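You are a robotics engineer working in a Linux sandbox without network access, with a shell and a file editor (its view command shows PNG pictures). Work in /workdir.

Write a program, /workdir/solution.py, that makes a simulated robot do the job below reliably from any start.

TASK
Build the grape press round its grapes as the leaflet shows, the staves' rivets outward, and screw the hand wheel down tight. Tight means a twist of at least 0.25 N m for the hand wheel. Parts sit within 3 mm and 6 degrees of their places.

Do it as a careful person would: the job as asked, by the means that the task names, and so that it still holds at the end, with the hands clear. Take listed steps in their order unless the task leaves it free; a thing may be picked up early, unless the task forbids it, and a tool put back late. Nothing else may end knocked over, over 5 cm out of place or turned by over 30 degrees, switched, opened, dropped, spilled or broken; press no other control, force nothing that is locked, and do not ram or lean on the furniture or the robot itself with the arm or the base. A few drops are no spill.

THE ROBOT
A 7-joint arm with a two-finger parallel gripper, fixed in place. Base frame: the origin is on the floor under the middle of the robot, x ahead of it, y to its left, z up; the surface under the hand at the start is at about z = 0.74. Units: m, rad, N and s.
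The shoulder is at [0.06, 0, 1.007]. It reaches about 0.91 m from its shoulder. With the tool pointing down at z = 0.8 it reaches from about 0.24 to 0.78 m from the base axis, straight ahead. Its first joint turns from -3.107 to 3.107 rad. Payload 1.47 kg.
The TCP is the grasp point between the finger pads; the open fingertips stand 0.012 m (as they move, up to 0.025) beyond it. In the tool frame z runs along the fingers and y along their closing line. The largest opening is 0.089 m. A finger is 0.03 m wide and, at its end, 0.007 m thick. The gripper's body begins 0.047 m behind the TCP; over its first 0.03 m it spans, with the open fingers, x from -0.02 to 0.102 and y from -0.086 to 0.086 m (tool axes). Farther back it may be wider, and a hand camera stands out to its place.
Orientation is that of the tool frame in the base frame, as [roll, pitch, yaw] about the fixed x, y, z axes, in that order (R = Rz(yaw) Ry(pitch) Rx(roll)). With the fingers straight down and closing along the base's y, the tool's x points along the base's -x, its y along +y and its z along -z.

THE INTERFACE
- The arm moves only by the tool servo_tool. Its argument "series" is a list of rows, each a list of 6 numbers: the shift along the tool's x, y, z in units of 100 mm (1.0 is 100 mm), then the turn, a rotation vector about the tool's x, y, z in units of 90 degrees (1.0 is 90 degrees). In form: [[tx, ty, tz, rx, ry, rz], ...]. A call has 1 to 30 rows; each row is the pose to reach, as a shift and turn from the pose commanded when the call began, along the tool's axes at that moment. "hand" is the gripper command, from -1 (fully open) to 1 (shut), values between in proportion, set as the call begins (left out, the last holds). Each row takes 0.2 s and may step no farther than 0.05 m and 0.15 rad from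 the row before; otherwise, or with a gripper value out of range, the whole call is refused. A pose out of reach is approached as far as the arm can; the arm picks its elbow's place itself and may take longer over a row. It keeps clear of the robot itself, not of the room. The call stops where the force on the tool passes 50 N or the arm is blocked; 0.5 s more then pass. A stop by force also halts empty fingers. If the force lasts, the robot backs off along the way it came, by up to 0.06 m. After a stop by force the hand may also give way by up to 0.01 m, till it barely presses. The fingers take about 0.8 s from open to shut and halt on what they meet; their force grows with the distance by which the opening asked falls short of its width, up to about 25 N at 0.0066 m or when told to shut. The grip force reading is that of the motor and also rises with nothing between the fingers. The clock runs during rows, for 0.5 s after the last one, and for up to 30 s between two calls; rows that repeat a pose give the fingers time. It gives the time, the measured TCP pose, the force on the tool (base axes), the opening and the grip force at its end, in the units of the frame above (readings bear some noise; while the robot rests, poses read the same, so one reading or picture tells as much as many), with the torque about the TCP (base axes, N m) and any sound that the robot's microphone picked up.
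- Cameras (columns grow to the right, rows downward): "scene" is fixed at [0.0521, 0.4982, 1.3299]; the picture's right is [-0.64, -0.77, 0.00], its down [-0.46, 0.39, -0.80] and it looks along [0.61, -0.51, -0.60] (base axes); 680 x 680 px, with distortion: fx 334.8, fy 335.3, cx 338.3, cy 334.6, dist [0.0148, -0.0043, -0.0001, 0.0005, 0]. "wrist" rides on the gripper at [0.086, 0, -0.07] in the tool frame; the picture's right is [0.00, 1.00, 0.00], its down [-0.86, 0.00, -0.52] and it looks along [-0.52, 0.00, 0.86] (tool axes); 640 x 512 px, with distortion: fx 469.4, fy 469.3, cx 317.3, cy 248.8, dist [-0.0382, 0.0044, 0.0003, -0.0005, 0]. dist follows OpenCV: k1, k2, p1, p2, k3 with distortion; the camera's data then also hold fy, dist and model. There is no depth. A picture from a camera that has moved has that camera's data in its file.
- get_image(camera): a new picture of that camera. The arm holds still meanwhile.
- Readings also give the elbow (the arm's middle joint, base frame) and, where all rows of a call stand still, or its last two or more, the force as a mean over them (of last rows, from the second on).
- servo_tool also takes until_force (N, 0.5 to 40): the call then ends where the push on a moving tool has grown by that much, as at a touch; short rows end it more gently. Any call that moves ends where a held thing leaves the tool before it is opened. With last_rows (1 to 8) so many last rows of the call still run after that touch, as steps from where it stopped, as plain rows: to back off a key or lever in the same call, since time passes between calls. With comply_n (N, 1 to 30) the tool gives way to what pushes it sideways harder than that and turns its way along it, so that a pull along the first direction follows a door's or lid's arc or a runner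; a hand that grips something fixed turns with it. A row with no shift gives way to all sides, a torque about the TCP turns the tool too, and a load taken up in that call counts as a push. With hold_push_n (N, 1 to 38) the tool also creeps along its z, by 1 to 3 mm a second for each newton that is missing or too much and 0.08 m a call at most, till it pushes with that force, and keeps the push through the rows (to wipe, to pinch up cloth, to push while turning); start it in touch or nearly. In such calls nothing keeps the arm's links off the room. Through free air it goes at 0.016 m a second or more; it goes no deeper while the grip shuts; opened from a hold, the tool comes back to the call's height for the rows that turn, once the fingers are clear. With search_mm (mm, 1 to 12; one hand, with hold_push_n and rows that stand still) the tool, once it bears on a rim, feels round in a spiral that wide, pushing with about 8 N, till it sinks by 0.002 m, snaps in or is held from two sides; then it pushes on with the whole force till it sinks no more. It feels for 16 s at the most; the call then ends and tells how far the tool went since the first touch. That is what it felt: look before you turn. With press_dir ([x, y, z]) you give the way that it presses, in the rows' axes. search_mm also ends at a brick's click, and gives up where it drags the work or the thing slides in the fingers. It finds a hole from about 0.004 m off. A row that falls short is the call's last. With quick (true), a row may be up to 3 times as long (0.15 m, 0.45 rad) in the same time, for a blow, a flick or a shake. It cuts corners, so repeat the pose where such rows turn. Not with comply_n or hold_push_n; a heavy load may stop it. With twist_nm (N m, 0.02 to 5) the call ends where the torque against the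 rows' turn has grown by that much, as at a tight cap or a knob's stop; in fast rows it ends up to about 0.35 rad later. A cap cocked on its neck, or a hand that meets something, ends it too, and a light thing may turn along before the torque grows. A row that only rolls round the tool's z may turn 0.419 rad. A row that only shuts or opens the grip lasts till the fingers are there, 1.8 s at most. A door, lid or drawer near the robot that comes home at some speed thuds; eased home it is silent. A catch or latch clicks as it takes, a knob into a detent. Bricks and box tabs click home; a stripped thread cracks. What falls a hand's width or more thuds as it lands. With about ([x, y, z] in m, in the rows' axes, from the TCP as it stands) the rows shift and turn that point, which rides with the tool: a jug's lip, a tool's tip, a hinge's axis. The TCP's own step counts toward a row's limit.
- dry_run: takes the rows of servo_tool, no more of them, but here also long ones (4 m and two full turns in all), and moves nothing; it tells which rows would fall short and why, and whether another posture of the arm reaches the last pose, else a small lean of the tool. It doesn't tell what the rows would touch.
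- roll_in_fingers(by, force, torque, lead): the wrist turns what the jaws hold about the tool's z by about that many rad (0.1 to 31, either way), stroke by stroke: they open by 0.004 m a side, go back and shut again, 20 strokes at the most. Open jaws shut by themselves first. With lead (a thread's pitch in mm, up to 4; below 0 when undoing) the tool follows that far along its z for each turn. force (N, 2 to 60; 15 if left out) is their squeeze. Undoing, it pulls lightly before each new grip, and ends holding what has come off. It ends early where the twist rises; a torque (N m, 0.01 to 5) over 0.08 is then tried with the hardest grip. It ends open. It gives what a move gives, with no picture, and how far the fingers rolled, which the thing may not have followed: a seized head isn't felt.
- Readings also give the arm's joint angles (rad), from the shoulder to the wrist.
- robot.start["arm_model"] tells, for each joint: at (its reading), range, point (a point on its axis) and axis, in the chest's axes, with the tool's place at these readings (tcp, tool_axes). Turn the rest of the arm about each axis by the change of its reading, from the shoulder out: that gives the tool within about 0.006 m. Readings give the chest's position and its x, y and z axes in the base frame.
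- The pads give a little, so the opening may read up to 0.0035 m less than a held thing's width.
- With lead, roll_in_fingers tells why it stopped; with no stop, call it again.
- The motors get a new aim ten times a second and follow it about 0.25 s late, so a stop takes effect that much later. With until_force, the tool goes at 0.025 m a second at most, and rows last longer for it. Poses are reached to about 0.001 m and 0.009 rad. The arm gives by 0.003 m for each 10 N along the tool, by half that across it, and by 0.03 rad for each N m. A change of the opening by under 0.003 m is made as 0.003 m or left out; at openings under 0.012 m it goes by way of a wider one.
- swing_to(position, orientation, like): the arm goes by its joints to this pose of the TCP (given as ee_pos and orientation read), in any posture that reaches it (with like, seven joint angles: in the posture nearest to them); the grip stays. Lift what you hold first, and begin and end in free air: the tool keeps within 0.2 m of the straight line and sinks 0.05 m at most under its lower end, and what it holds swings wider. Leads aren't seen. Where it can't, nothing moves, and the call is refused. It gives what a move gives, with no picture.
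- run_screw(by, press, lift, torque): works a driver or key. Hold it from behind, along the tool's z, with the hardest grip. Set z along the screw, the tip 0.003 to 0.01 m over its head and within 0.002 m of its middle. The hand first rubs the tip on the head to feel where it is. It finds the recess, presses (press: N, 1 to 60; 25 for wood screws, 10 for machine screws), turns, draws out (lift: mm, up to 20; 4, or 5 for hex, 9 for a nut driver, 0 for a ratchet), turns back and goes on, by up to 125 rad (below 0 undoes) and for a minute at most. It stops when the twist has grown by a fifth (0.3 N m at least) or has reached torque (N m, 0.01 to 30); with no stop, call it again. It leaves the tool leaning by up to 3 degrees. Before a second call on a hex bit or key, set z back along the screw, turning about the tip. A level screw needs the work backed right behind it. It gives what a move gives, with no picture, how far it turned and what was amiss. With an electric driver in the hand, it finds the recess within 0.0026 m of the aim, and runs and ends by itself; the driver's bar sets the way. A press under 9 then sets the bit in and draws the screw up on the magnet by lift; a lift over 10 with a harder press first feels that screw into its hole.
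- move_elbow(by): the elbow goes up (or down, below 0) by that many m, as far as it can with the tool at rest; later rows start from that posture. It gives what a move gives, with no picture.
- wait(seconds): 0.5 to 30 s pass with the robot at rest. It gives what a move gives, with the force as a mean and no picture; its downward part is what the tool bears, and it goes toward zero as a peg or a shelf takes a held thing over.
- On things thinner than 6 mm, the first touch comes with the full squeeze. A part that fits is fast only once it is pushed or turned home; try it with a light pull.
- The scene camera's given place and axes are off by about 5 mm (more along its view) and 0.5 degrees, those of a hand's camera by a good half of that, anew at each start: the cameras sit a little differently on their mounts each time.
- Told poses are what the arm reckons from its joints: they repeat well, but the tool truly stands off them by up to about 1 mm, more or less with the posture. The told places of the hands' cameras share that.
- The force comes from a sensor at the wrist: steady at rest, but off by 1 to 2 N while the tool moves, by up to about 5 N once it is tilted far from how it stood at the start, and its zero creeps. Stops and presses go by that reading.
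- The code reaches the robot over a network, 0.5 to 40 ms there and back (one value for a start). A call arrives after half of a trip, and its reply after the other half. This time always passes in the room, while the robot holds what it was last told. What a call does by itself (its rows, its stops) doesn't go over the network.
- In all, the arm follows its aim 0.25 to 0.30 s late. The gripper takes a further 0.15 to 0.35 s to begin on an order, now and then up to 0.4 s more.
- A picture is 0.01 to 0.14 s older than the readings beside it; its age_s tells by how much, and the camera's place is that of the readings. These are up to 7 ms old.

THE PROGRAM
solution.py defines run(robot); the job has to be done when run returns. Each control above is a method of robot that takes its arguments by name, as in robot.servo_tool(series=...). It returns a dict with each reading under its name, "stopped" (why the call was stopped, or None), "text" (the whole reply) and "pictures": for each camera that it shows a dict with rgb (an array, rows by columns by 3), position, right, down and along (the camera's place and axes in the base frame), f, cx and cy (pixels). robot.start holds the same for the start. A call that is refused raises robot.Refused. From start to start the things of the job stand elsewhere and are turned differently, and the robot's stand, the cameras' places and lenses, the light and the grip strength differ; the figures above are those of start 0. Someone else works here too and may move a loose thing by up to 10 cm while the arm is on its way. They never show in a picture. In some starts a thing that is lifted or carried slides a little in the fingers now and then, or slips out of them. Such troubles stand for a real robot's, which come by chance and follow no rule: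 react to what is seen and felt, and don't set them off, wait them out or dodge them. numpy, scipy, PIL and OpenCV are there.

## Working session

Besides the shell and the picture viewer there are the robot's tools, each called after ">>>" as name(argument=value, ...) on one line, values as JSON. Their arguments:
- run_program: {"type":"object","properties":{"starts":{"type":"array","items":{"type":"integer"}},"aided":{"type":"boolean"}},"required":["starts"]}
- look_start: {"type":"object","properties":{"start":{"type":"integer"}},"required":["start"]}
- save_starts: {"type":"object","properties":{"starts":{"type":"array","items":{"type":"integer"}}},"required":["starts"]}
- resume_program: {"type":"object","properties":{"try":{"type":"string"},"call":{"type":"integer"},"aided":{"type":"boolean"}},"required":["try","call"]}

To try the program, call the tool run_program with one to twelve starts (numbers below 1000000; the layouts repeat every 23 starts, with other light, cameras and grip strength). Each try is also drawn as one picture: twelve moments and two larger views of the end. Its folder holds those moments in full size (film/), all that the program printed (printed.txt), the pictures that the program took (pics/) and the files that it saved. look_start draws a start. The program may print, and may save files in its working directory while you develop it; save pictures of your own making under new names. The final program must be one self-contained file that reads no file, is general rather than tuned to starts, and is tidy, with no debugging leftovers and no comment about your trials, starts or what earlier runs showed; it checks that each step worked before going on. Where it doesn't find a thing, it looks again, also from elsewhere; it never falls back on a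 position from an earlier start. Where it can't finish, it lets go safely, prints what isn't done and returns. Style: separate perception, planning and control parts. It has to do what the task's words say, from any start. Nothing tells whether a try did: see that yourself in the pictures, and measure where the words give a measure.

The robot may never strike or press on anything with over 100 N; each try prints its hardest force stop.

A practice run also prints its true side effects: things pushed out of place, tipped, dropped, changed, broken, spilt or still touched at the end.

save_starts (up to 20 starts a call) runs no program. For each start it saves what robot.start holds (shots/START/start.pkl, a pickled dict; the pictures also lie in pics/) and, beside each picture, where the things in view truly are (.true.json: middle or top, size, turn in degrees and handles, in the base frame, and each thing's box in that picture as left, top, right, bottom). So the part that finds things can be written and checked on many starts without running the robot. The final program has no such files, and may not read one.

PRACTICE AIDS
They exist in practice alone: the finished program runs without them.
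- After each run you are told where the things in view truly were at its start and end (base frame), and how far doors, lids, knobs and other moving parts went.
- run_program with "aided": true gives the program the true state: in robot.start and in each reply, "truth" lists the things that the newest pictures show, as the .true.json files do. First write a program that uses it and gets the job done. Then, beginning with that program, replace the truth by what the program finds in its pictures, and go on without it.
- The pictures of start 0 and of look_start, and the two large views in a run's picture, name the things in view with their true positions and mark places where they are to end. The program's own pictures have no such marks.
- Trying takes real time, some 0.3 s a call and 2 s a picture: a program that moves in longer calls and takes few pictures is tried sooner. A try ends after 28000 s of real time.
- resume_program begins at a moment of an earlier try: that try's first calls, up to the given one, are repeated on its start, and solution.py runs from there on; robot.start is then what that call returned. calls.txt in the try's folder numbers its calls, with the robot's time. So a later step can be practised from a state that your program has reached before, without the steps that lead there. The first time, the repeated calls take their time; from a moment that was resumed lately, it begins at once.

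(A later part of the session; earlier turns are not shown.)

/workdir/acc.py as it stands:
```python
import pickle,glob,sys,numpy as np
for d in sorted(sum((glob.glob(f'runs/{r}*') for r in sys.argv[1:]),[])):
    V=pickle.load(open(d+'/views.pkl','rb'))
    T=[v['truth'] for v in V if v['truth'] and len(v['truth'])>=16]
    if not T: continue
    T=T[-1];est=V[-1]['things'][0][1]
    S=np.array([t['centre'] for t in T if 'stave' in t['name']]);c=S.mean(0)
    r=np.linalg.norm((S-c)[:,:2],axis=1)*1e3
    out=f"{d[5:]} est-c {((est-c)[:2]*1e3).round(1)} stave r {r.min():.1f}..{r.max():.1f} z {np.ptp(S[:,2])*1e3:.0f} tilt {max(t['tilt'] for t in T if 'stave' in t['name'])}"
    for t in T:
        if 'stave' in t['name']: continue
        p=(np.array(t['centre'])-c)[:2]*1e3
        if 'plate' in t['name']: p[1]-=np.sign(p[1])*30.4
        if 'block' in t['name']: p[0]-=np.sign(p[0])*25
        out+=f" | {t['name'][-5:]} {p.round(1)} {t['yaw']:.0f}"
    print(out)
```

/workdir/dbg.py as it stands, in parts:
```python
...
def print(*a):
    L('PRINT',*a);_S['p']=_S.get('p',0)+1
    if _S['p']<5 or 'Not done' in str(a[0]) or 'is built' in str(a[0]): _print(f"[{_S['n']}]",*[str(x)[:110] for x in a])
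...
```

View /workdir/v/a.png

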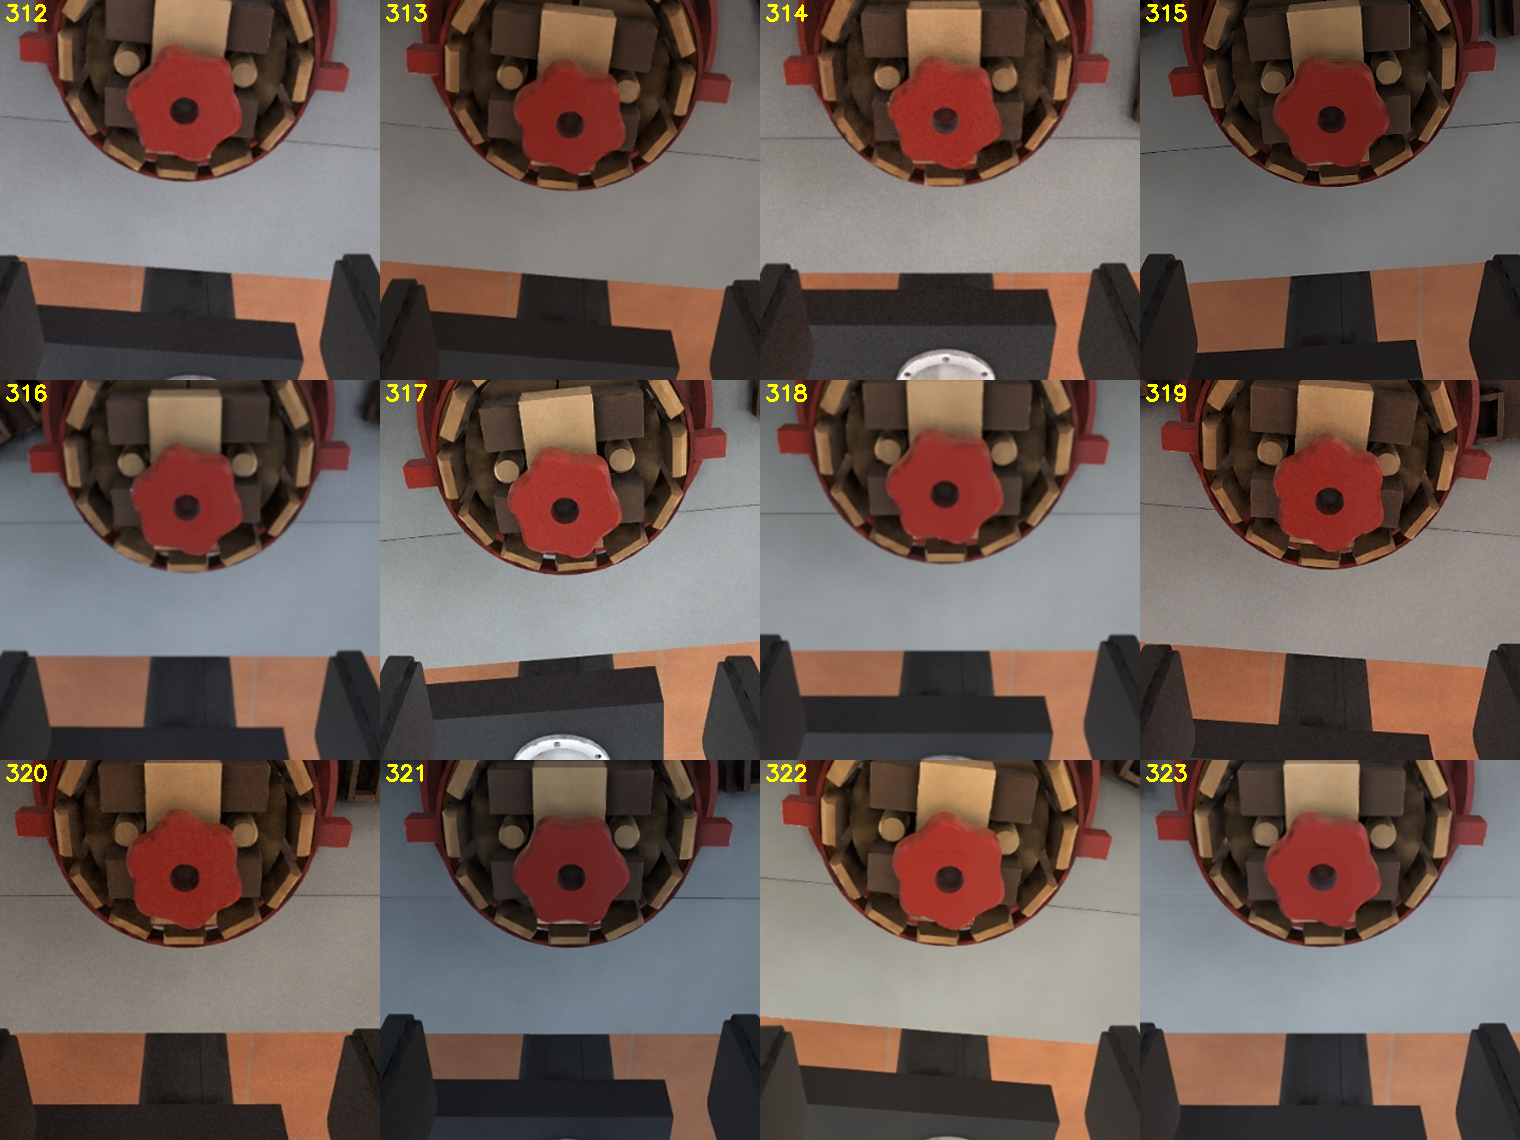

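```bash
cd /workdir && sed -i "s|^    V=pickle.load|    if not __import__('os').path.exists(d+'/views.pkl'): continue\n    V=pickle.load|" acc.py; OMP_NUM_THREADS=1 timeout 500 python3 acc.py 02 03 040 041 > /tmp/acc.txt; wc -l /tmp/acc.txt; python3 - <<'EOF'
import re,numpy as np,collections
D=collections.defaultdict(list)
for l in open('/tmp/acc.txt'):
    for m in re.finditer(r'\| +(\w+) \[ *([-\d.]+) +([-\d.]+) *\] (-?\d+)',l):
        k,x,y,a=m.groups();a=(float(a))%180-90;r=np.hypot(float(x),float(y))
        if r<10: D[k].append((round(float(r),1),abs(a),l.split()[0]))
for k,v in D.items():
    r=np.array([x[0] for x in v]);a=np.array([x[1] for x in v])
    print(k,len(v),'r',np.percentile(r,[50,90,99,100]).round(1),'yaw',sorted(collections.Counter(a.astype(int).tolist()).items()), [x for x in v if x[0]>2.4 or x[1]>=3])
EOF
grep -n "def seat_pose" -A32 solution.py; grep -n "seat_pose\|def sits\|def check_seat" solution.py
```

```text
41 /tmp/acc.txt
hoop 20 r [1.2 2.  2.1 2.1] yaw [(0, 8), (1, 8), (2, 3), (4, 1)] [(2.0, 4.0, '023_start81')]
plate 36 r [1.  1.8 3.3 3.3] yaw [(0, 26), (1, 5), (2, 5)] [(3.3, 0.0, '021_start69'), (3.2, 2.0, '021_start69'), (3.2, 0.0, '022_start70')]
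block 18 r [1.4 2.4 3.2 3.4] yaw [(0, 13), (1, 5)] [(3.4, 0.0, '021_start70'), (2.5, 1.0, '022_start70')]
908:def seat_pose(views, thing, others):
909-    """The pose of a part that lies flat, at or a little beside where it ought to, and the fit."""
910-    def fitted(x, y, yaw):
911-        start = Thing(thing.kind, nudged(thing.pose, thing.middle, (x, y, 0, 0, 0, yaw)))
912-        return refine(views, start, others, (3 * MM, 3 * MM, 0, 0, 0, 0.05), (14, 10, 6, 4, 2, 2))
913-
914-    pose, fit = fitted(0, 0, 0)
915-    if fit > 0.65:
916-        return pose, fit
917-    shifts = (0, -8 * MM, 8 * MM)
918-    rival = max((fitted(*start) for start in product(shifts, shifts, (0, -0.3, 0.3))),
919-                key=lambda find: find[1])
920-    return rival if rival[1] > fit + 0.12 else (pose, fit)
921-
922-
923-def socket_fit(views, stave, others):
924-    """How well the edges of a stave fit that stands on its socket's floor and may lean a little."""
925-    def model(x):
926-        return nudged(stave.pose, stave.pose(UP * 10 * MM), x), Pose()
927-
928-    spreads = np.array([0.7 * MM, 0.7 * MM, 0.3 * MM, 0.02, 0.02, 0.02])
929-    return fit_edges(views, STAVE, others, model, spreads, (8, 5, 3, 2))[1]
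930-
931-
932-class Silhouette:
933-    """Weighs poses of a thing near a spot: by the area (m2) of its outline that shows a colour
934-    which no known thing explains, less the area that shows another colour."""
935-
936-    def __init__(self, views, known, kind, spot):
937-        self.views, self.shape, self.votes = views, kind.shape, []
938-        self.depths = [view.depths(known) for view in views]
939-        for view in views:
940-            colour, distance = kind.colours[0], np.linalg.norm(spot - view.camera.p)
908:def seat_pose(views, thing, others):
2215:            pose, fit = seat_pose(views, thing, others)
2222:    def check_seat(self, thing, view):
2314:    def check_seats(self, thing):Traceback (most recent call last):
  File "/workdir/acc.py", line 7, in <module>
    T=T[-1];est=V[-1]['things'][0][1]
                ~~~~~~~~~~~~~~~^^^
IndexError: list index out of range
```

```bash
cd /workdir && sed -n '/^class Builder/,/^def run/p' solution.py
```

```text
class Builder:
    TOUCH = 5.0               # N
    TIGHT = 0.35              # N m
    PATIENCE = 14             # moves without headway
    PROBES = ((0, 0), (0, 0), (0, 2), (0, -2), (2, 0), (-2, 0))       # mm along the part's x and y

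    def __init__(self, robot):
        self.arm, self.room = Arm(robot), Room()
        self.planner = Planner(Kinematics(robot.start), self.room)
        self.scout = Scout(self.arm, self.planner)
        self.grip = None      # on the part that is being handled
        self.staves_home = False

    def build(self):
        """Works through the leaflet until it is done, or nothing more comes of trying."""
        self.scout.survey()
        fruitless = best = 0
        while self.room.open_steps() and fruitless < self.PATIENCE:
            step = self.room.open_steps()[0]
            with noting_setbacks(step.kind.name):
                self.advance(step)
            if self.grip:
                self.recover()
            placed = sum(thing.place is not None for thing in self.room.things)
            fruitless, best = 0 if placed > best else fruitless + 1, max(best, placed)

    def advance(self, step):
        """Moves one part to its place, or to a spot from where it can go there."""
        if step.kind is HOOP and not self.staves_home:
            self.staves_home = self.scout.inspect_staves()
            return
        if not self.room.loose(step.kind):
            return self.scout.search_table(step.kind)
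        move = self.approach(step)
        if move.grip.width == 0:
            self.rake(move)
        else:
            self.take(move)
            self.deliver(move, step)
        thing = move.grip.thing
        thing.made_way = thing.kind is not step.kind
        if move.place and step.kind is not WHEEL:
            thing.tries += 1
            self.check_seats(thing)

    def deliver(self, move, step):
        if move.slides:
            self.arm.touch(move.tool.raised(move.grip.tool.p[2] - move.tool.p[2]), 3 * self.TOUCH)
        elif move.place:
            self.set_in(move, step)
        else:
            self.set_aside(move)
        if move.place and step.kind is WHEEL:
            self.screw_down(move)
        else:
            self.let_go(move)

    def check_seats(self, thing):
        """Sees that the part sits in its place, and that it hasn't pushed its fellow out of its own."""
        view = self.scout.look()
        fellows = [other for other in self.room.of_kind(thing.kind) if other.place and other.kind is not STAVE]
        for part in [thing] + fellows:
            self.scout.check_seat(part, view)

    def recover(self):
        """Frees the hand after a setback, and sees where things are now."""
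        grip, lifted = self.grip, self.room.held
        with noting_setbacks(grip.thing.kind.name):
            move = self.arm.holding and self.planner.parking_move(grip)
            if move:
                self.set_aside(move)
                self.let_go(move)
        with noting_setbacks(grip.thing.kind.name):
            if self.grip:
                self.let_go_here()
                self.scout.find_again(grip.thing)
            if lifted and np.linalg.norm((lifted.middle - self.room.press.middle)[:2]) < 0.2:
                self.scout.inspect_press()

    def let_go_here(self):
        """Lowers what the fingers may hold until it rests, opens them and rises."""
        arm, grip, lifted = self.arm, self.grip, self.room.held
        self.grip = self.room.held = None
        if arm.holding:
            arm.holding = False
            arm.touch(Pose((*arm.pose.p[:2], TABLE), arm.pose.R), self.TOUCH)
        if lifted:
            lifted.pose = arm.pose * grip.hold.inverse()
        arm.set_fingers(min(max(arm.opening + 6 * MM, grip.release), FULL_OPENING))
        way_out = straight(arm.pose, arm.pose.raised(60 * MM), 12 * MM)
        if not lifted and near(arm.pose, grip.tool, 6 * MM, 0.1):
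            way_out = map(grip.way_in, way_out)
        arm.follow(way_out)

    def withdraw(self):
        if self.grip:
            self.let_go_here()
        self.scout.perch()

    # ---- taking a part

    def approach(self, step):
        """Hovers over a part until fresh pictures bear out the plan; returns the move."""
        thing, sightings = None, 0
        for _ in range(6):
            move = self.planner.plan(step, thing) or (sightings and move.followed())
            if not move:
                self.scout.find_again(thing or self.room.loose(step.kind)[0])
                raise Setback("no grip was found")
            grip, sightings = move.grip, sightings if move.grip.thing is thing else 0
            hover = self.planner.lookout(grip)
            if sightings and hover and near(hover, self.arm.pose, 12 * MM, 0.3):
                return move
            self.scout.go(hover, grip.opening)
            if sightings > 1:
                return move
            thing, was = grip.thing, grip.thing.pose
            if self.scout.confirm(thing):
                sightings += 1
            elif self.scout.find_again(thing) and not thing.place:
                sightings = 2 if near(thing.pose, was, 4 * MM, 0.1) else 0
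            else:
                break
        raise Setback("it isn't where it was seen")

    def take(self, move):
        grip = self.grip = move.grip
        grip.thing.failed_holds.append(grip.hold)         # it counts as failed until it has worked
        self.pinch(grip)
        if not move.slides:
            self.lift(grip)
        grip.thing.failed_holds.clear()

    def descend(self, grip):
        top = Pose((*grip.tool.p[:2], self.arm.aim.p[2]), grip.tool.R)
        self.arm.move(grip.way_in(top), grip.opening)
        self.arm.follow(map(grip.way_in, straight(top, grip.tool, 4.5 * MM)), until_force=self.TOUCH)
        if self.arm.pose.p[2] > grip.tool.p[2] + 2 * MM:
            raise Setback("the fingers met something on their way down")

    def pinch(self, grip):
        arm = self.arm
        self.descend(grip)
        arm.set_fingers(0.0)
        if abs(arm.opening - grip.width) > 3.5 * MM:
            raise Setback(f"the fingers closed to {arm.opening / MM:.0f} mm")
        error = grip.tool.inverse() * arm.pose
        grip.hold = grip.hold * Pose(error.p * (1, 0, 1), error.R)      # the pads centre the part

    def lift(self, grip):
        """Raises the part a little, and puts it back if it doesn't come along as it should."""
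        arm, thing = self.arm, grip.thing
        start, width, rack = arm.aim, arm.opening, thing.rack
        arm.holding, self.room.held, thing.rack = True, thing, None
        if np.any(grip.escape):
            arm.move(arm.pose.raised(2 * MM))
            arm.move(arm.pose.shifted(grip.escape))
        caught = arm.touch(arm.pose.raised(22 * MM), 3 * self.TOUCH)
        if caught or abs(arm.opening - width) > 1.2 * MM:
            arm.touch(start, self.TOUCH)
            arm.holding, self.room.held, thing.rack = False, None, rack
            raise Setback("it is caught" if caught else "it slid in the fingers")

    def rake(self, move):
        self.grip = move.grip
        self.descend(move.grip)
        self.arm.touch(move.tool, 3 * self.TOUCH)
        self.rise(move)

    # ---- setting it down

    def carry(self, move, least):
        """Takes the part to over its goal, and sees how it sits in the fingers."""
        grip = move.grip
        self.scout.go(self.planner.hover(move.tool, grip.bulk(), least, Planner.CARRY_MARGIN), grip=grip)
        grip.hold = hold_seen(self.scout.look(), grip, self.room.without())

    def line_up(self, move, least, probe=(0, 0)):
        """Brings the part, as it sits in the fingers, square over its goal."""
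        tool = move.tool.shifted(move.goal.R @ (*probe, 0) * MM)
        hover = self.planner.hover(tool, move.grip.bulk(), least)
        if not (hover and near(hover, self.arm.pose, 0.1, 0.6)):
            raise Setback("it sits askew in the fingers")
        self.arm.move(hover)
        return tool

    def lower(self, move, tool, **manner):
        """Lowers the part till it touches; returns how far over its goal that is."""
        touched = self.arm.touch(tool.raised(0 if move.drop else -10 * MM), self.TOUCH, **manner)
        if not (touched or move.drop):
            raise Setback("it found nothing to rest on")
        return self.arm.pose.p[2] - tool.p[2]

    def let_go(self, move):
        self.arm.set_fingers(max(move.grip.release, self.arm.opening))
        self.rise(move)

    def rise(self, move):
        move.grip.thing.pose = move.goal
        self.grip = self.room.held = None
        self.arm.move(self.planner.lifted(self.arm.pose, self.arm.pose.p[2] + 90 * MM) or self.arm.pose)

    def set_aside(self, move):
        self.carry(move, 30 * MM)
        if not self.planner.can_set(move, 3 * MM, MM):
            raise Setback("it sits askew in the fingers")
        self.lower(move, self.line_up(move, 20 * MM))

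    def set_in(self, move, step):
        """Lowers the part into its place; where it bears on a rim, tries again a little aside."""
        def lead_in(pose):
            over_entry = (pose.p[2] - move.tool.p[2] - step.entry) / MM
            return pose.shifted(move.goal.R @ X * step.lead_in
                                * np.interp(over_entry, (-25, -8, 8, 25), (0, 1, 1, 0)))

        arm, grip, taken = self.arm, move.grip, move.grip.hold
        for probe in self.PROBES:
            least = max(step.entry - move.drop, 0) + 12 * MM
            self.carry(move, least)
            slid = abs(grip.hold.p[2] - taken.p[2])
            margins = np.array((2.4, 2.0, 1.5, 1.0) if step.tipped else (1.0,)) * MM
            if not (lean_of(move.goal * grip.hold) < step.lean + 0.15 and slid < step.slide
                    and any(self.planner.can_set(move, step.drop + 4 * MM, margin) for margin in margins)):
                raise Setback("it sits askew in the fingers")
            left = self.lower(move, self.line_up(move, least, probe), pace=step.pace, detour=lead_in)
            if step.tipped:
                arm.settle(move.tool)
            if self.goes_in(move, left, entered=step.entry - move.drop - left - slid / 2):
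                return
            arm.move(arm.pose.raised(10 * MM))
        raise Setback("it doesn't go in")

    def goes_in(self, move, left, entered):
        """Whether a part may be let go that has stopped so far over its goal, and so deep in its guide."""
        if move.grip.thing.kind is WHEEL:
            return self.thread_catches(move.grip)
        return left < 2.5 * MM or (move.grip.thing.kind is STAVE and entered > MM and self.let_sink(move))

    def let_sink(self, move):
        """Opens round a stave that is in its socket's mouth and follows it down; takes it again
        if it doesn't sink."""
        self.arm.set_fingers(move.grip.release)
        if not self.arm.touch(move.tool, self.TOUCH):
            return True
        self.arm.set_fingers(0.0)
        self.arm.holding = True
        return False

    # ---- the hand wheel

    def thread_catches(self, grip):
        """Turns the wheel, pushed onto the spindle, and tries with a light pull whether it is fast."""
        arm = self.arm
        hub = (arm.pose * grip.hold.inverse()).p
        arm.follow([nudged(arm.aim, hub, (0, 0, 0, 0, 0, -0.13 * k)) for k in range(1, 16)], hold_push_n=6)
        low = arm.pose
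        arm.touch(low.raised(9 * MM), 12, pace=MM)
        return arm.pose.p[2] < low.p[2] + 3.5 * MM

    def screw_down(self, move):
        """Spins the wheel down its thread; if it binds early, backs it off and tries again."""
        arm, grip = self.arm, move.grip
        left = arm.pose.p[2] - move.tool.p[2]
        arm.set_fingers(grip.width + 14 * MM)
        for attempt in range(3):
            arm.touch(self.over_spindle(move, left + 3 * MM + fingertip(grip.width)), self.TOUCH)
            if attempt:
                arm.call("roll_in_fingers", by=-2 * np.pi, lead=-2, force=20)
            for _ in range(5):
                if arm.call("roll_in_fingers", by=4 * np.pi, lead=2, torque=self.TIGHT + 0.05, force=20):
                    break
            tight, left = self.takes_twist(grip), self.height_left(move)
            if left < (3 * MM if tight else -3 * MM):
                break
        self.rise(move)
        self.scout.check_seat(grip.thing, self.scout.look())
        for wheel in self.room.of_kind(WHEEL):
            wheel.place = wheel.place if tight and abs(left) < 3 * MM else None
            if not wheel.place and np.linalg.norm(wheel.pose.p - move.goal.p) < 20 * MM:
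                raise Impasse("the hand wheel is on its thread, but didn't come down tight")

    @staticmethod
    def over_spindle(move, height):
        """The upright tool at that height over the wheel's place."""
        return Pose(move.goal(UP * height), tool_axes(azimuth(move.goal.p)))

    def height_left(self, move):
        """Feels with the shut fingers how far over its place the wheel stands."""
        arm = self.arm
        top = self.over_spindle(move, 2 * WHEEL.shape.half_size[2] + fingertip(0.0))
        arm.move(top.raised(25 * MM))
        arm.set_fingers(0.0)
        arm.touch(top.raised(-5 * MM), self.TOUCH)
        left = arm.pose.p[2] - top.p[2]
        arm.move(top.raised(25 * MM))
        arm.set_fingers(move.grip.width + 18 * MM)
        return left

    def takes_twist(self, grip):
        """Whether the wheel, gripped hard and turned little by little, bears the twist."""
        arm, free, twist = self.arm, self.arm.twist, 0.0
        arm.set_fingers(0.0)
        for _ in range(25 if abs(arm.opening - grip.width) < 3.5 * MM else 0):
            arm.follow([arm.aim * Pose.flat(0, 0, 0, 0.005)] * 2)
            twist = arm.twist - free
            if twist > self.TIGHT:
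                break
        arm.set_fingers(grip.width + 14 * MM)
        return twist > self.TIGHT


def run(robot):
```

```bash
cd /workdir && sed -n 2200,2245p solution.py; sed -i "s|    if not T: continue|    if not T or not V[-1]['things']: continue|" acc.py; OMP_NUM_THREADS=1 timeout 500 python3 acc.py 026 027 028 029 03 040 041 > /tmp/acc.txt; wc -l /tmp/acc.txt; python3 - <<'EOF'
import re,numpy as np,collections
D=collections.defaultdict(list)
for l in open('/tmp/acc.txt'):
    for m in re.finditer(r'\| +(\w+) \[ *([-\d.]+) +([-\d.]+) *\] (-?\d+)',l):
        k,x,y,a=m.groups();a=(float(a))%180-90;r=np.hypot(float(x),float(y))
        if r<10: D[k].append((round(float(r),1),abs(a),l.split()[0]))
for k,v in D.items():
    r=np.array([x[0] for x in v]);a=np.array([x[1] for x in v])
    print(k,len(v),'r',np.percentile(r,[50,90,99,100]).round(1),'yaw',sorted(collections.Counter(a.astype(int).tolist()).items()), [x for x in v if x[0]>2.4 or x[1]>=3])
EOF
```

```text
            if kind is not STAVE:
                self.find_parts(kind, 1, views)
            if len(self.room.things) > count or self.pick_out(
                    Thing(kind, Pose()), views, (0.55, 0, TABLE), 0.7, 8 * MM):
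                return
        raise Impasse(f"no {kind.name} was found")

    # ---- checking the work

    def measure_seat(self, thing, views, least):
        """Measures a part in the press and notes whether it is in its place; tells whether it could."""
        others = self.room.without(thing)
        if thing.kind is STAVE:
            pose, seen = thing.pose, colour_seen(views, thing, others) > self.FILLED
        else:
            pose, fit = seat_pose(views, thing, others)
            seen = fit > least and colour_seen(views, Thing(thing.kind, pose), others) > self.PRESENT
        if seen:
            thing.pose = pose
            self.room.note_place(thing)
        return seen

    def check_seat(self, thing, view):
        """Makes sure that a part sits in its place; else it is found, and counts as loose."""
        if self.measure_seat(thing, [view], 0.3) and thing.place:
            return
        views = [view] + self.views_round(thing.middle, self.ALL_ROUND[1:5:3], 0.27)
        if not self.measure_seat(thing, views, 0.3):
            self.find_fallen(thing)

    def inspect_staves(self):
        """Sees from all round whether every stave is home; those that aren't count as loose."""
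        room, staves = self.room, self.room.of_kind(STAVE)
        views = self.views_round(room.press.pose(UP * 100 * MM), distance=0.3)
        fits = np.array([socket_fit(views, stave, room.without(stave)) for stave in staves])
        strays = [stave for stave, fit in zip(staves, fits) if fit < 0.6 * np.median(fits)]
        room.forget(*strays)
        for stave in strays:
            self.find_fallen(stave)
        return room.open_steps()[0].kind is not STAVE

    def inspect_press(self):
        """Sees after a mishap whether the parts that lie free in the press are still in place."""
        room = self.room
        parts = [thing for thing in room.of_kind(PLATE, BLOCK, BRIDGE) if thing.place]
        views = parts and self.views_round(room.press.middle, self.ALL_ROUND[:2] + self.ALL_ROUND[4:5], 0.3)
108 /tmp/acc.txt
hoop 81 r [1.1 2.4 3.2 3.7] yaw [(0, 34), (1, 29), (2, 11), (3, 6), (4, 1)] [(3.0, 2.0, '029_start102'), (1.1, 3.0, '029_start104'), (2.6, 1.0, '031_start149'), (3.0, 2.0, '031_start150'), (2.5, 2.0, '031_start154'), (3.7, 1.0, '033_start159'), (3.1, 0.0, '033_start162'), (1.3, 4.0, '035_start173'), (2.0, 3.0, '036_start185'), (2.6, 3.0, '036_start186'), (2.8, 3.0, '036_start187'), (1.5, 3.0, '040_start262'), (1.9, 3.0, '041_start275')]
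plate 155 r [0.9 1.5 3.  4.9] yaw [(0, 117), (1, 31), (2, 5), (3, 1), (5, 1)] [(1.7, 3.0, '029_start102'), (4.9, 5.0, '029_start102'), (3.6, 0.0, '033_start159')]
block 75 r [1.  2.  3.5 4.9] yaw [(0, 56), (1, 19)] [(4.9, 1.0, '029_start102'), (2.9, 1.0, '033_start160'), (3.0, 1.0, '036_start188'), (2.5, 1.0, '040_start260')]
```

```bash
cd /workdir && sed -i "s|;c=S.mean(0)|;c=np.round(S.mean(0)/0.05)*0.05|" acc.py; OMP_NUM_THREADS=1 timeout 500 python3 acc.py 026 027 028 029 03 040 041 > /tmp/acc.txt; python3 - <<'EOF'
import re,numpy as np,collections
D=collections.defaultdict(list)
for l in open('/tmp/acc.txt'):
    for m in re.finditer(r'\| +(\w+) \[ *([-\d.]+) +([-\d.]+) *\] (-?\d+)',l):
        k,x,y,a=m.groups();a=(float(a))%180-90;r=np.hypot(float(x),float(y))
        if r<10: D[k].append((round(float(r),1),abs(a),l.split()[0]))
for k,v in D.items():
    r=np.array([x[0] for x in v]);a=np.array([x[1] for x in v])
    print(k,len(v),'r',np.percentile(r,[50,90,99,100]).round(1),'yaw',sorted(collections.Counter(a.astype(int).tolist()).items()), [x for x in v if x[0]>2.3 or x[1]>=3])
EOF
grep "029_start102\|031_start150\|033_start162\|036_start18[678]" /tmp/acc.txt; grep -n "def note_place" -A22 solution.py; grep -n "^STEPS" -B22 -A24 solution.py
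```

```text
hoop 81 r [1.  2.2 4.2 4.5] yaw [(0, 34), (1, 29), (2, 11), (3, 6), (4, 1)] [(4.1, 2.0, '029_start102'), (1.0, 3.0, '029_start104'), (3.0, 1.0, '031_start149'), (2.8, 2.0, '031_start154'), (4.5, 1.0, '033_start159'), (3.0, 0.0, '033_start162'), (1.4, 4.0, '035_start173'), (2.2, 3.0, '036_start185'), (2.8, 3.0, '036_start186'), (3.2, 3.0, '036_start187'), (1.4, 3.0, '040_start262'), (2.0, 3.0, '041_start275')]
plate 155 r [0.6 1.4 2.5 5. ] yaw [(0, 117), (1, 31), (2, 5), (3, 1), (5, 1)] [(1.1, 3.0, '029_start102'), (5.0, 5.0, '029_start102'), (2.4, 0.0, '033_start159'), (2.6, 1.0, '036_start188')]
block 75 r [1.  2.1 3.7 5. ] yaw [(0, 56), (1, 19)] [(5.0, 1.0, '029_start102'), (3.2, 1.0, '036_start188')]
029_start102 est-c [0.4 1.4] stave r 67.2..72.0 z 1 tilt 4 |  hoop [1. 4.] -92 | plate [ 1.  -0.4] 93 | block [5. 0.] -89 | plate [5.  0.4] -85
031_start150 est-c [-0.5  0.5] stave r 69.0..83.2 z 14 tilt 29 |  hoop [-2. -1.] 92 | plate [1.  1.4] -90 | block [-0.  1.] 90 | plate [-1.   0.6] 90
033_start162 est-c [0.3 0.2] stave r 60.4..72.0 z 19 tilt 17 |  hoop [-3.  0.] -90 | plate [-132.   220.6] 31 | block [ -14. -234.] 135 | plate [-158.  -258.6] -59
036_start186 est-c [-0.8  0.9] stave r 68.1..70.3 z 0 tilt 2 |  hoop [2. 2.] -93 | plate [0.  0.4] -90 | block [-1.  1.] 90 | plate [0.  0.6] 91
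036_start187 est-c [-0.8  0.8] stave r 68.0..70.3 z 0 tilt 1 |  hoop [1. 3.] -93 | plate [-1.  -0.4] 90 | block [-0. -1.] -90 | plate [0.  0.4] -90
036_start188 est-c [-1.3  0.8] stave r 69.0..69.8 z 0 tilt 1 |  hoop [1. 2.] 92 | plate [-1.  -0.6] -90 | block [-1.  3.] 89 | plate [0.  2.6] 91
1326:    def note_place(self, thing):
1327-        """Notes the place that the thing fills, if any.
1328-
1329-        It may be a little farther off once it has been set there before, or is built on."""
1330-        step, thing.place = next(step for step in STEPS if step.kind is thing.kind), None
1331-        tries = 3 if self.built_on(thing) else thing.tries
1332-        slack = max(step.slack, min(1.55 + 0.45 * tries, 3.2) * MM)
1333-        for place, goal in self.goals(step):
1334-            turning = turn_vector(thing.pose.R @ goal.R.T) * (1, 1, not step.spins)
1335-            if (np.linalg.norm(thing.middle - goal(thing.shape.middle)) < slack
1336-                    and np.linalg.norm(turning) < 0.075):
1337-                thing.place = place
1338-
1339-    def loosen_above(self, thing):
1340-        """What was built in after the thing has to be seen to again."""
1341-        for other in self.built_on(thing):
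1342-            other.place = None
1343-
1344-    def staves_in(self, rack):
1345-        return [thing for thing in self.things if thing.rack is rack]
1346-
1347-    def set_pose(self, thing, pose):
1348-        """Notes where a thing is seen, and with it the staves that it holds."""
461-
462-
463-@dataclass
464-class Step:
465-    """A step of the leaflet: parts of one kind and their places in the press's frame."""
466-    kind: Kind
467-    places: list
468-    entry: float = 0.0        # height over its place at which the part meets what guides it
469-    drop: float = 0.0         # how far it may sink by itself once it is let go
470-    lean: float = 1.0         # how far the tool may lean as it sets the part
471-    tipped: bool = False      # whether its far end is set down first
472-    lead_in: float = 0.0      # how far along its x it keeps aside as it enters
473-    slack: float = 2.0 * MM   # how far off its place it may be seen
474-    slide: float = 20 * MM    # how far it may have slid in the fingers
475-    spins: bool = False       # whether any turn about its axis will do
476-    pace: float = 4.5 * MM    # how far it is lowered in a row
477-
478-
479-def on_axis(z, yaw=0.0, x=0):
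480-    return Pose.flat(x * MM, 0, z * MM, yaw)
481-
482-
483:STEPS = [
484-    Step(STAVE, SOCKETS, entry=23 * MM, drop=12 * MM, lean=0.4, slack=5 * MM),
485-    Step(HOOP, [on_axis(116, np.pi / 2)], entry=30 * MM, drop=33 * MM, lean=0.25, slide=9 * MM),
486-    Step(PLATE, [on_axis(105.5, side * np.pi / 2) for side in (1, -1)], entry=41 * MM,
487-         lead_in=-2 * MM),
488-    Step(BLOCK, [on_axis(121.5, np.pi / 2, x) for x in (25, -25)], drop=15 * MM, lean=0.25,
489-         tipped=True),
490-    Step(BRIDGE, [on_axis(145.5)], entry=52.5 * MM, lean=0.55, slack=3.2 * MM),
491-    Step(WASHER, [on_axis(167.5)], entry=30.5 * MM, lean=0.55, slack=3.2 * MM, spins=True),
492-    Step(WHEEL, [on_axis(182.5)], entry=15.5 * MM, lean=0.01, slack=3.2 * MM, spins=True,
493-         pace=1.2 * MM),
494-]
495-
496-
497-class Thing:
498-    """One thing in the room. A stave in its rack knows the rack and its slot there."""
499-
500-    def __init__(self, kind, pose, rack=None, slot=None):
501-        self.kind, self.pose, self.rack, self.slot = kind, pose, rack, slot
502-        self.place = None         # its place in the press, once it is there
503-        self.tries = 0            # how often it has been set or shoved there
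504-        self.failed_holds = []
505-        self.stuck = False        # whether no move was found for it the last time
506-        self.made_way = False     # whether it has been moved out of another part's way
507-
```

```bash
cd /workdir; cat lg.sh; for s in 185 186 187 188; do echo == $s; tail -5 runs/036_start$s/printed.txt | cut -c1-200; grep -n -i "hoop" runs/036_start$s/log.txt | cut -c1-200 | tail -12; done; diff <(sed -n '/^def run/,$p' runs/036_start186/solution.py | sed -n '12,$p') dbg.py | head -40
```

```text
#!/bin/bash
# lg.sh RUN FROM TO
awk -v a=$2 -v b=$3 '{n=substr($1,2)+0; if(n>=a&&n<=b) print}' runs/*$1/log.txt | grep -v '  picture' | cut -c1-200 | sed "s/ t[0-9]*\]/]/; s/servo_tool/s/; s/ \[[-0-9., ]*\] J3 [-0-9.]*//; s/stopped in row \([0-9]*\): the force on the tool changed.*/touch\1/; s/, /,/g; s/ [0-9.]*s$//; s/'until_force': /uf/; s/'hand': /h/; s/origin.*at pads//; s/esc \[0. 0. 0.\]//; s/  */ /g"
== 185
[319] dark block: the fingers closed to 0 mm
[430] The press is built and tight.
60:[43 t85] anywhere hoop 0.81(458.2,270.3,0.0,102.1,t0.0) 0.18(544.6,150.3,0.0,150.0,t0.0) 0.18(878.6,177.4,0.0,47.9,t0.0) 2.8s
61:[43 t85] refine hoop (459.1,271.2,0.0,100.5,t0.0) fit 0.84 d[1.0, 0.9, 0.0]r[0.0, 0.0, -1.6]
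354:[249 t466] next_move hoop from (459.1,271.2,0.0,100.5,t0.0) lean 0.00 roll 0.0 open 24 esc [0. 0. 0.] to (599.9,0.7,116.0,90.1,t0.0) drop 30  0.2s
359:[253 t475] near hoop 0.59 d[0.0, 0.0, 0.0]r[0.0, 0.0, 0.0] 0.0s
360:[253 t475] refine hoop (459.2,271.2,0.0,100.5,t0.0) fit 0.61 d[0.0, -0.0, 0.0]r[-0.0, 0.0, -0.0]
361:[253 t475] next_move hoop from (459.2,271.2,0.0,100.5,t0.0) lean 0.00 roll 0.0 open 24 esc [0. 0. 0.] to (599.9,0.7,116.0,90.1,t0.0) drop 30  0.1s
370:[261 t492] hold_seen hoop origin d[-0.7, -0.2, 1.5]r[0.4, -0.6, -0.2] at pads d[-0.9, -0.1, 0.9]r[0.4, -0.6, -0.2] 0.6s
377:[266 t497] seat_pose hoop n1 fit 0.48 d[0.5, 1.7, 0.0]r[-0.0, 0.0, -2.8] | truth press hoop d[-0.6, 0.4, 0.0] yaw -93.0 tilt 0 0.5s
378:[266 t497] colour_seen hoop 0.78 0.0s
493:[342 t649] seat_pose dark block n1 fit 0.80 d[-1.0, 2.5, 0.0]r[-0.0, -0.0, -0.4] | truth press hoop d[-27.1, 1.2, 9.5] yaw -93.0 tilt 0 0.0s
501:[348 t658] seat_pose dark block n3 fit 0.87 d[-0.1, -1.5, 0.0]r[0.0, 0.0, 0.1] | truth press hoop d[-27.2, -0.3, 9.5] yaw -93.0 tilt 0 0.1s
525:[364 t690] seat_pose cross block n1 fit 0.94 d[-0.1, 0.1, 0.0]r[-0.0, 0.0, 0.2] | truth press hoop d[-1.2, -1.2, 32.5] yaw -93.0 tilt 0 0.0s
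== 186
[408] The press is built and tight.
51:[37 t73] refine hoop (428.9,291.5,0.0,90.0,t0.0) fit 0.80 d[1.4, -1.1, 0.0]r[0.0, 0.0, 0.0]
346:[247 t455] next_move hoop from (428.9,291.5,0.0,90.0,t0.0) lean 0.00 roll 0.3 open 24 esc [0. 0. 0.] to (549.2,50.9,116.0,90.0,t0.0) drop 30  0.2s
351:[251 t464] near hoop 0.59 d[0.0, 0.0, 0.0]r[0.0, 0.0, 0.0] 0.0s
352:[251 t464] refine hoop (429.0,291.2,0.0,90.1,t0.0) fit 0.68 d[0.1, -0.3, 0.0]r[-0.0, 0.0, 0.1]
353:[251 t464] next_move hoop from (429.0,291.2,0.0,90.1,t0.0) lean 0.00 roll 0.3 open 24 esc [0. 0. 0.] to (549.2,50.9,116.0,90.0,t0.0) drop 30  0.1s
362:[259 t481] hold_seen hoop origin d[0.1, -0.0, 0.8]r[0.5, 0.0, -0.1] at pads d[0.0, 0.1, 0.1]r[0.5, 0.0, -0.1] 0.7s
369:[264 t487] seat_pose hoop n1 fit 0.39 d[2.1, 2.0, 0.0]r[-0.0, -0.0, -3.0] | truth press hoop d[-0.7, 1.0, 0.0] yaw -93.0 tilt 0 0.5s
370:[264 t487] colour_seen hoop 0.77 0.0s
466:[329 t623] seat_pose dark block n1 fit 0.94 d[0.0, -2.4, -0.0]r[0.0, 0.0, -0.3] | truth press hoop d[22.3, -3.5, 9.5] yaw -93.0 tilt 0 0.0s
474:[335 t632] seat_pose dark block n3 fit 0.83 d[0.2, 0.1, 0.0]r[0.0, -0.0, 0.1] | truth press hoop d[22.4, -3.4, 9.5] yaw -93.0 tilt 0 0.1s
488:[343 t642] seat_pose dark block n1 fit 0.84 d[0.4, 0.7, 0.0]r[0.0, 0.0, 0.1] | truth press hoop d[22.9, -0.3, 9.5] yaw -93.0 tilt 0 0.0s
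511:[358 t672] seat_pose cross block n1 fit 0.95 d[0.1, 0.0, 0.0]r[0.0, 0.0, 0.2] | truth press hoop d[-2.6, -1.1, 32.5] yaw -93.0 tilt 0 0.0s
== 187
[300] dark block: the fingers closed to 0 mm
[409] The press is built and tight.
50:[37 t71] anywhere hoop 0.86(326.6,227.1,0.0,80.7,t0.0) 0.21(267.1,344.2,0.0,152.9,t0.0) 0.18(178.8,241.5,0.0,17.9,t0.0) 2.4s
51:[37 t71] refine hoop (327.1,227.7,0.0,80.8,t0.0) fit 0.87 d[0.4, 0.5, 0.0]r[-0.0, 0.0, 0.1]
345:[246 t451] next_move hoop from (327.1,227.7,0.0,80.8,t0.0) lean 0.00 roll 0.5 open 24 esc [0. 0. 0.] to (499.2,-49.2,116.0,90.1,t0.0) drop 30  0.2s
350:[250 t460] near hoop 0.60 d[-2.1, 0.0, 0.0]r[0.0, 0.0, 0.0] 0.0s
351:[250 t460] refine hoop (327.2,227.6,0.0,81.1,t0.0) fit 0.64 d[2.3, -0.0, 0.0]r[0.0, 0.0, 0.2]
352:[250 t460] next_move hoop from (327.2,227.6,0.0,81.1,t0.0) lean 0.00 roll 0.5 open 24 esc [0. 0. 0.] to (499.2,-49.2,116.0,90.1,t0.0) drop 30  0.1s
361:[258 t477] hold_seen hoop origin d[0.1, -0.6, 0.0]r[0.1, 0.1, -0.3] at pads d[-0.4, -0.5, -0.2]r[0.1, 0.1, -0.3] 0.7s
368:[263 t483] seat_pose hoop n1 fit 0.42 d[0.8, 2.4, 0.0]r[-0.0, 0.0, -3.4] | truth press hoop d[-0.9, 0.2, 0.0] yaw -93.0 tilt 0 0.5s
369:[263 t483] colour_seen hoop 0.76 0.0s
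488:[343 t643] seat_pose dark block n1 fit 0.95 d[-0.6, -0.4, 0.0]r[-0.0, -0.0, 0.4] | truth press hoop d[22.6, -2.6, 9.5] yaw -93.0 tilt 0 0.0s
511:[358 t673] seat_pose cross block n1 fit 0.94 d[0.3, -0.1, 0.0]r[-0.0, 0.0, -0.0] | truth press hoop d[-1.5, -2.3, 32.5] yaw -93.0 tilt 0 0.0s
== 188
[274] half plate: the fingers closed to 0 mm
[447] The press is built and tight.
57:[40 t79] anywhere hoop 0.83(323.8,444.1,0.0,17.9,t0.0) 0.23(196.1,516.1,0.0,-2.9,t0.0) 0.18(340.3,592.9,0.0,60.0,t0.0) 2.5s
58:[40 t79] refine hoop (324.9,444.2,0.0,17.3,t0.0) fit 0.80 d[1.1, 0.2, 0.0]r[0.0, 0.0, -0.6]
355:[251 t456] next_move hoop from (324.9,444.2,0.0,17.3,t0.0) lean 0.00 roll 0.4 open 24 esc [0. 0. 0.] to (498.7,200.8,116.0,-90.0,t0.0) drop 30  0.2s
360:[255 t465] near hoop 0.60 d[0.0, -2.1, 0.0]r[0.0, 0.0, 0.0] 0.0s
361:[255 t465] refine hoop (325.1,442.4,0.0,17.3,t0.0) fit 0.61 d[0.2, 0.3, 0.0]r[-0.0, 0.0, 0.0]
362:[255 t465] next_move hoop from (325.1,442.4,0.0,17.3,t0.0) lean 0.00 roll 0.4 open 24 esc [0. 0. 0.] to (498.7,200.8,116.0,-90.0,t0.0) drop 30  0.1s
371:[263 t484] hold_seen hoop origin d[-0.8, -0.3, -0.0]r[-0.1, 0.2, -0.3] at pads d[-0.5, -0.3, -0.2]r[-0.1, 0.2, -0.3] 0.7s
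378:[268 t489] seat_pose hoop n1 fit 0.40 d[0.8, 0.8, 0.0]r[0.0, 0.0, 1.6] | truth press hoop d[-1.5, 0.5, 0.0] yaw 92.0 tilt 0 0.5s
379:[268 t489] colour_seen hoop 0.82 0.0s
509:[357 t670] seat_pose dark block n1 fit 0.91 d[-0.6, 0.6, 0.0]r[0.0, 0.0, -0.4] | truth press hoop d[22.1, -0.6, 9.5] yaw 92.0 tilt 0 0.0s
540:[378 t708] seat_pose cross block n1 fit 0.94 d[-0.1, 0.0, 0.0]r[0.0, 0.0, 0.3] | truth press hoop d[-2.4, -1.2, 32.5] yaw 92.0 tilt 0 0.0s
1a2
> 
47c48
< _wrap(globals(),'colour_seen',lambda r,v,t,o: r<0.85 and f'{t.kind.name} {r:.2f}')
---
> _wrap(globals(),'colour_seen',lambda r,v,t,o,*a: r<0.85 and f'{t.kind.name} {r:.2f}')
55c56
< _wrap(Room,'note_place',lambda r,s,t: not r and f'{t.kind.name} NOT IN PLACE')
---
> _wrap(Room,'note_place',lambda r,s,t: not t.place and f'{t.kind.name} NOT IN PLACE')
69a71,80
> _run0=run
> def run(robot):
>     try: _run0(robot)
>     finally: L('RSS MB',__import__('resource').getrusage(0).ru_maxrss//1024,'cpu',round(_tm.process_time()))
> _build0=Builder.build
> def _build(self):
>     try: _build0(self)
>     except (Setback,Impasse): raise
>     except Exception: L('PRINT TRACE',__import__('traceback').format_exc());raise
> Builder.build=_build
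```

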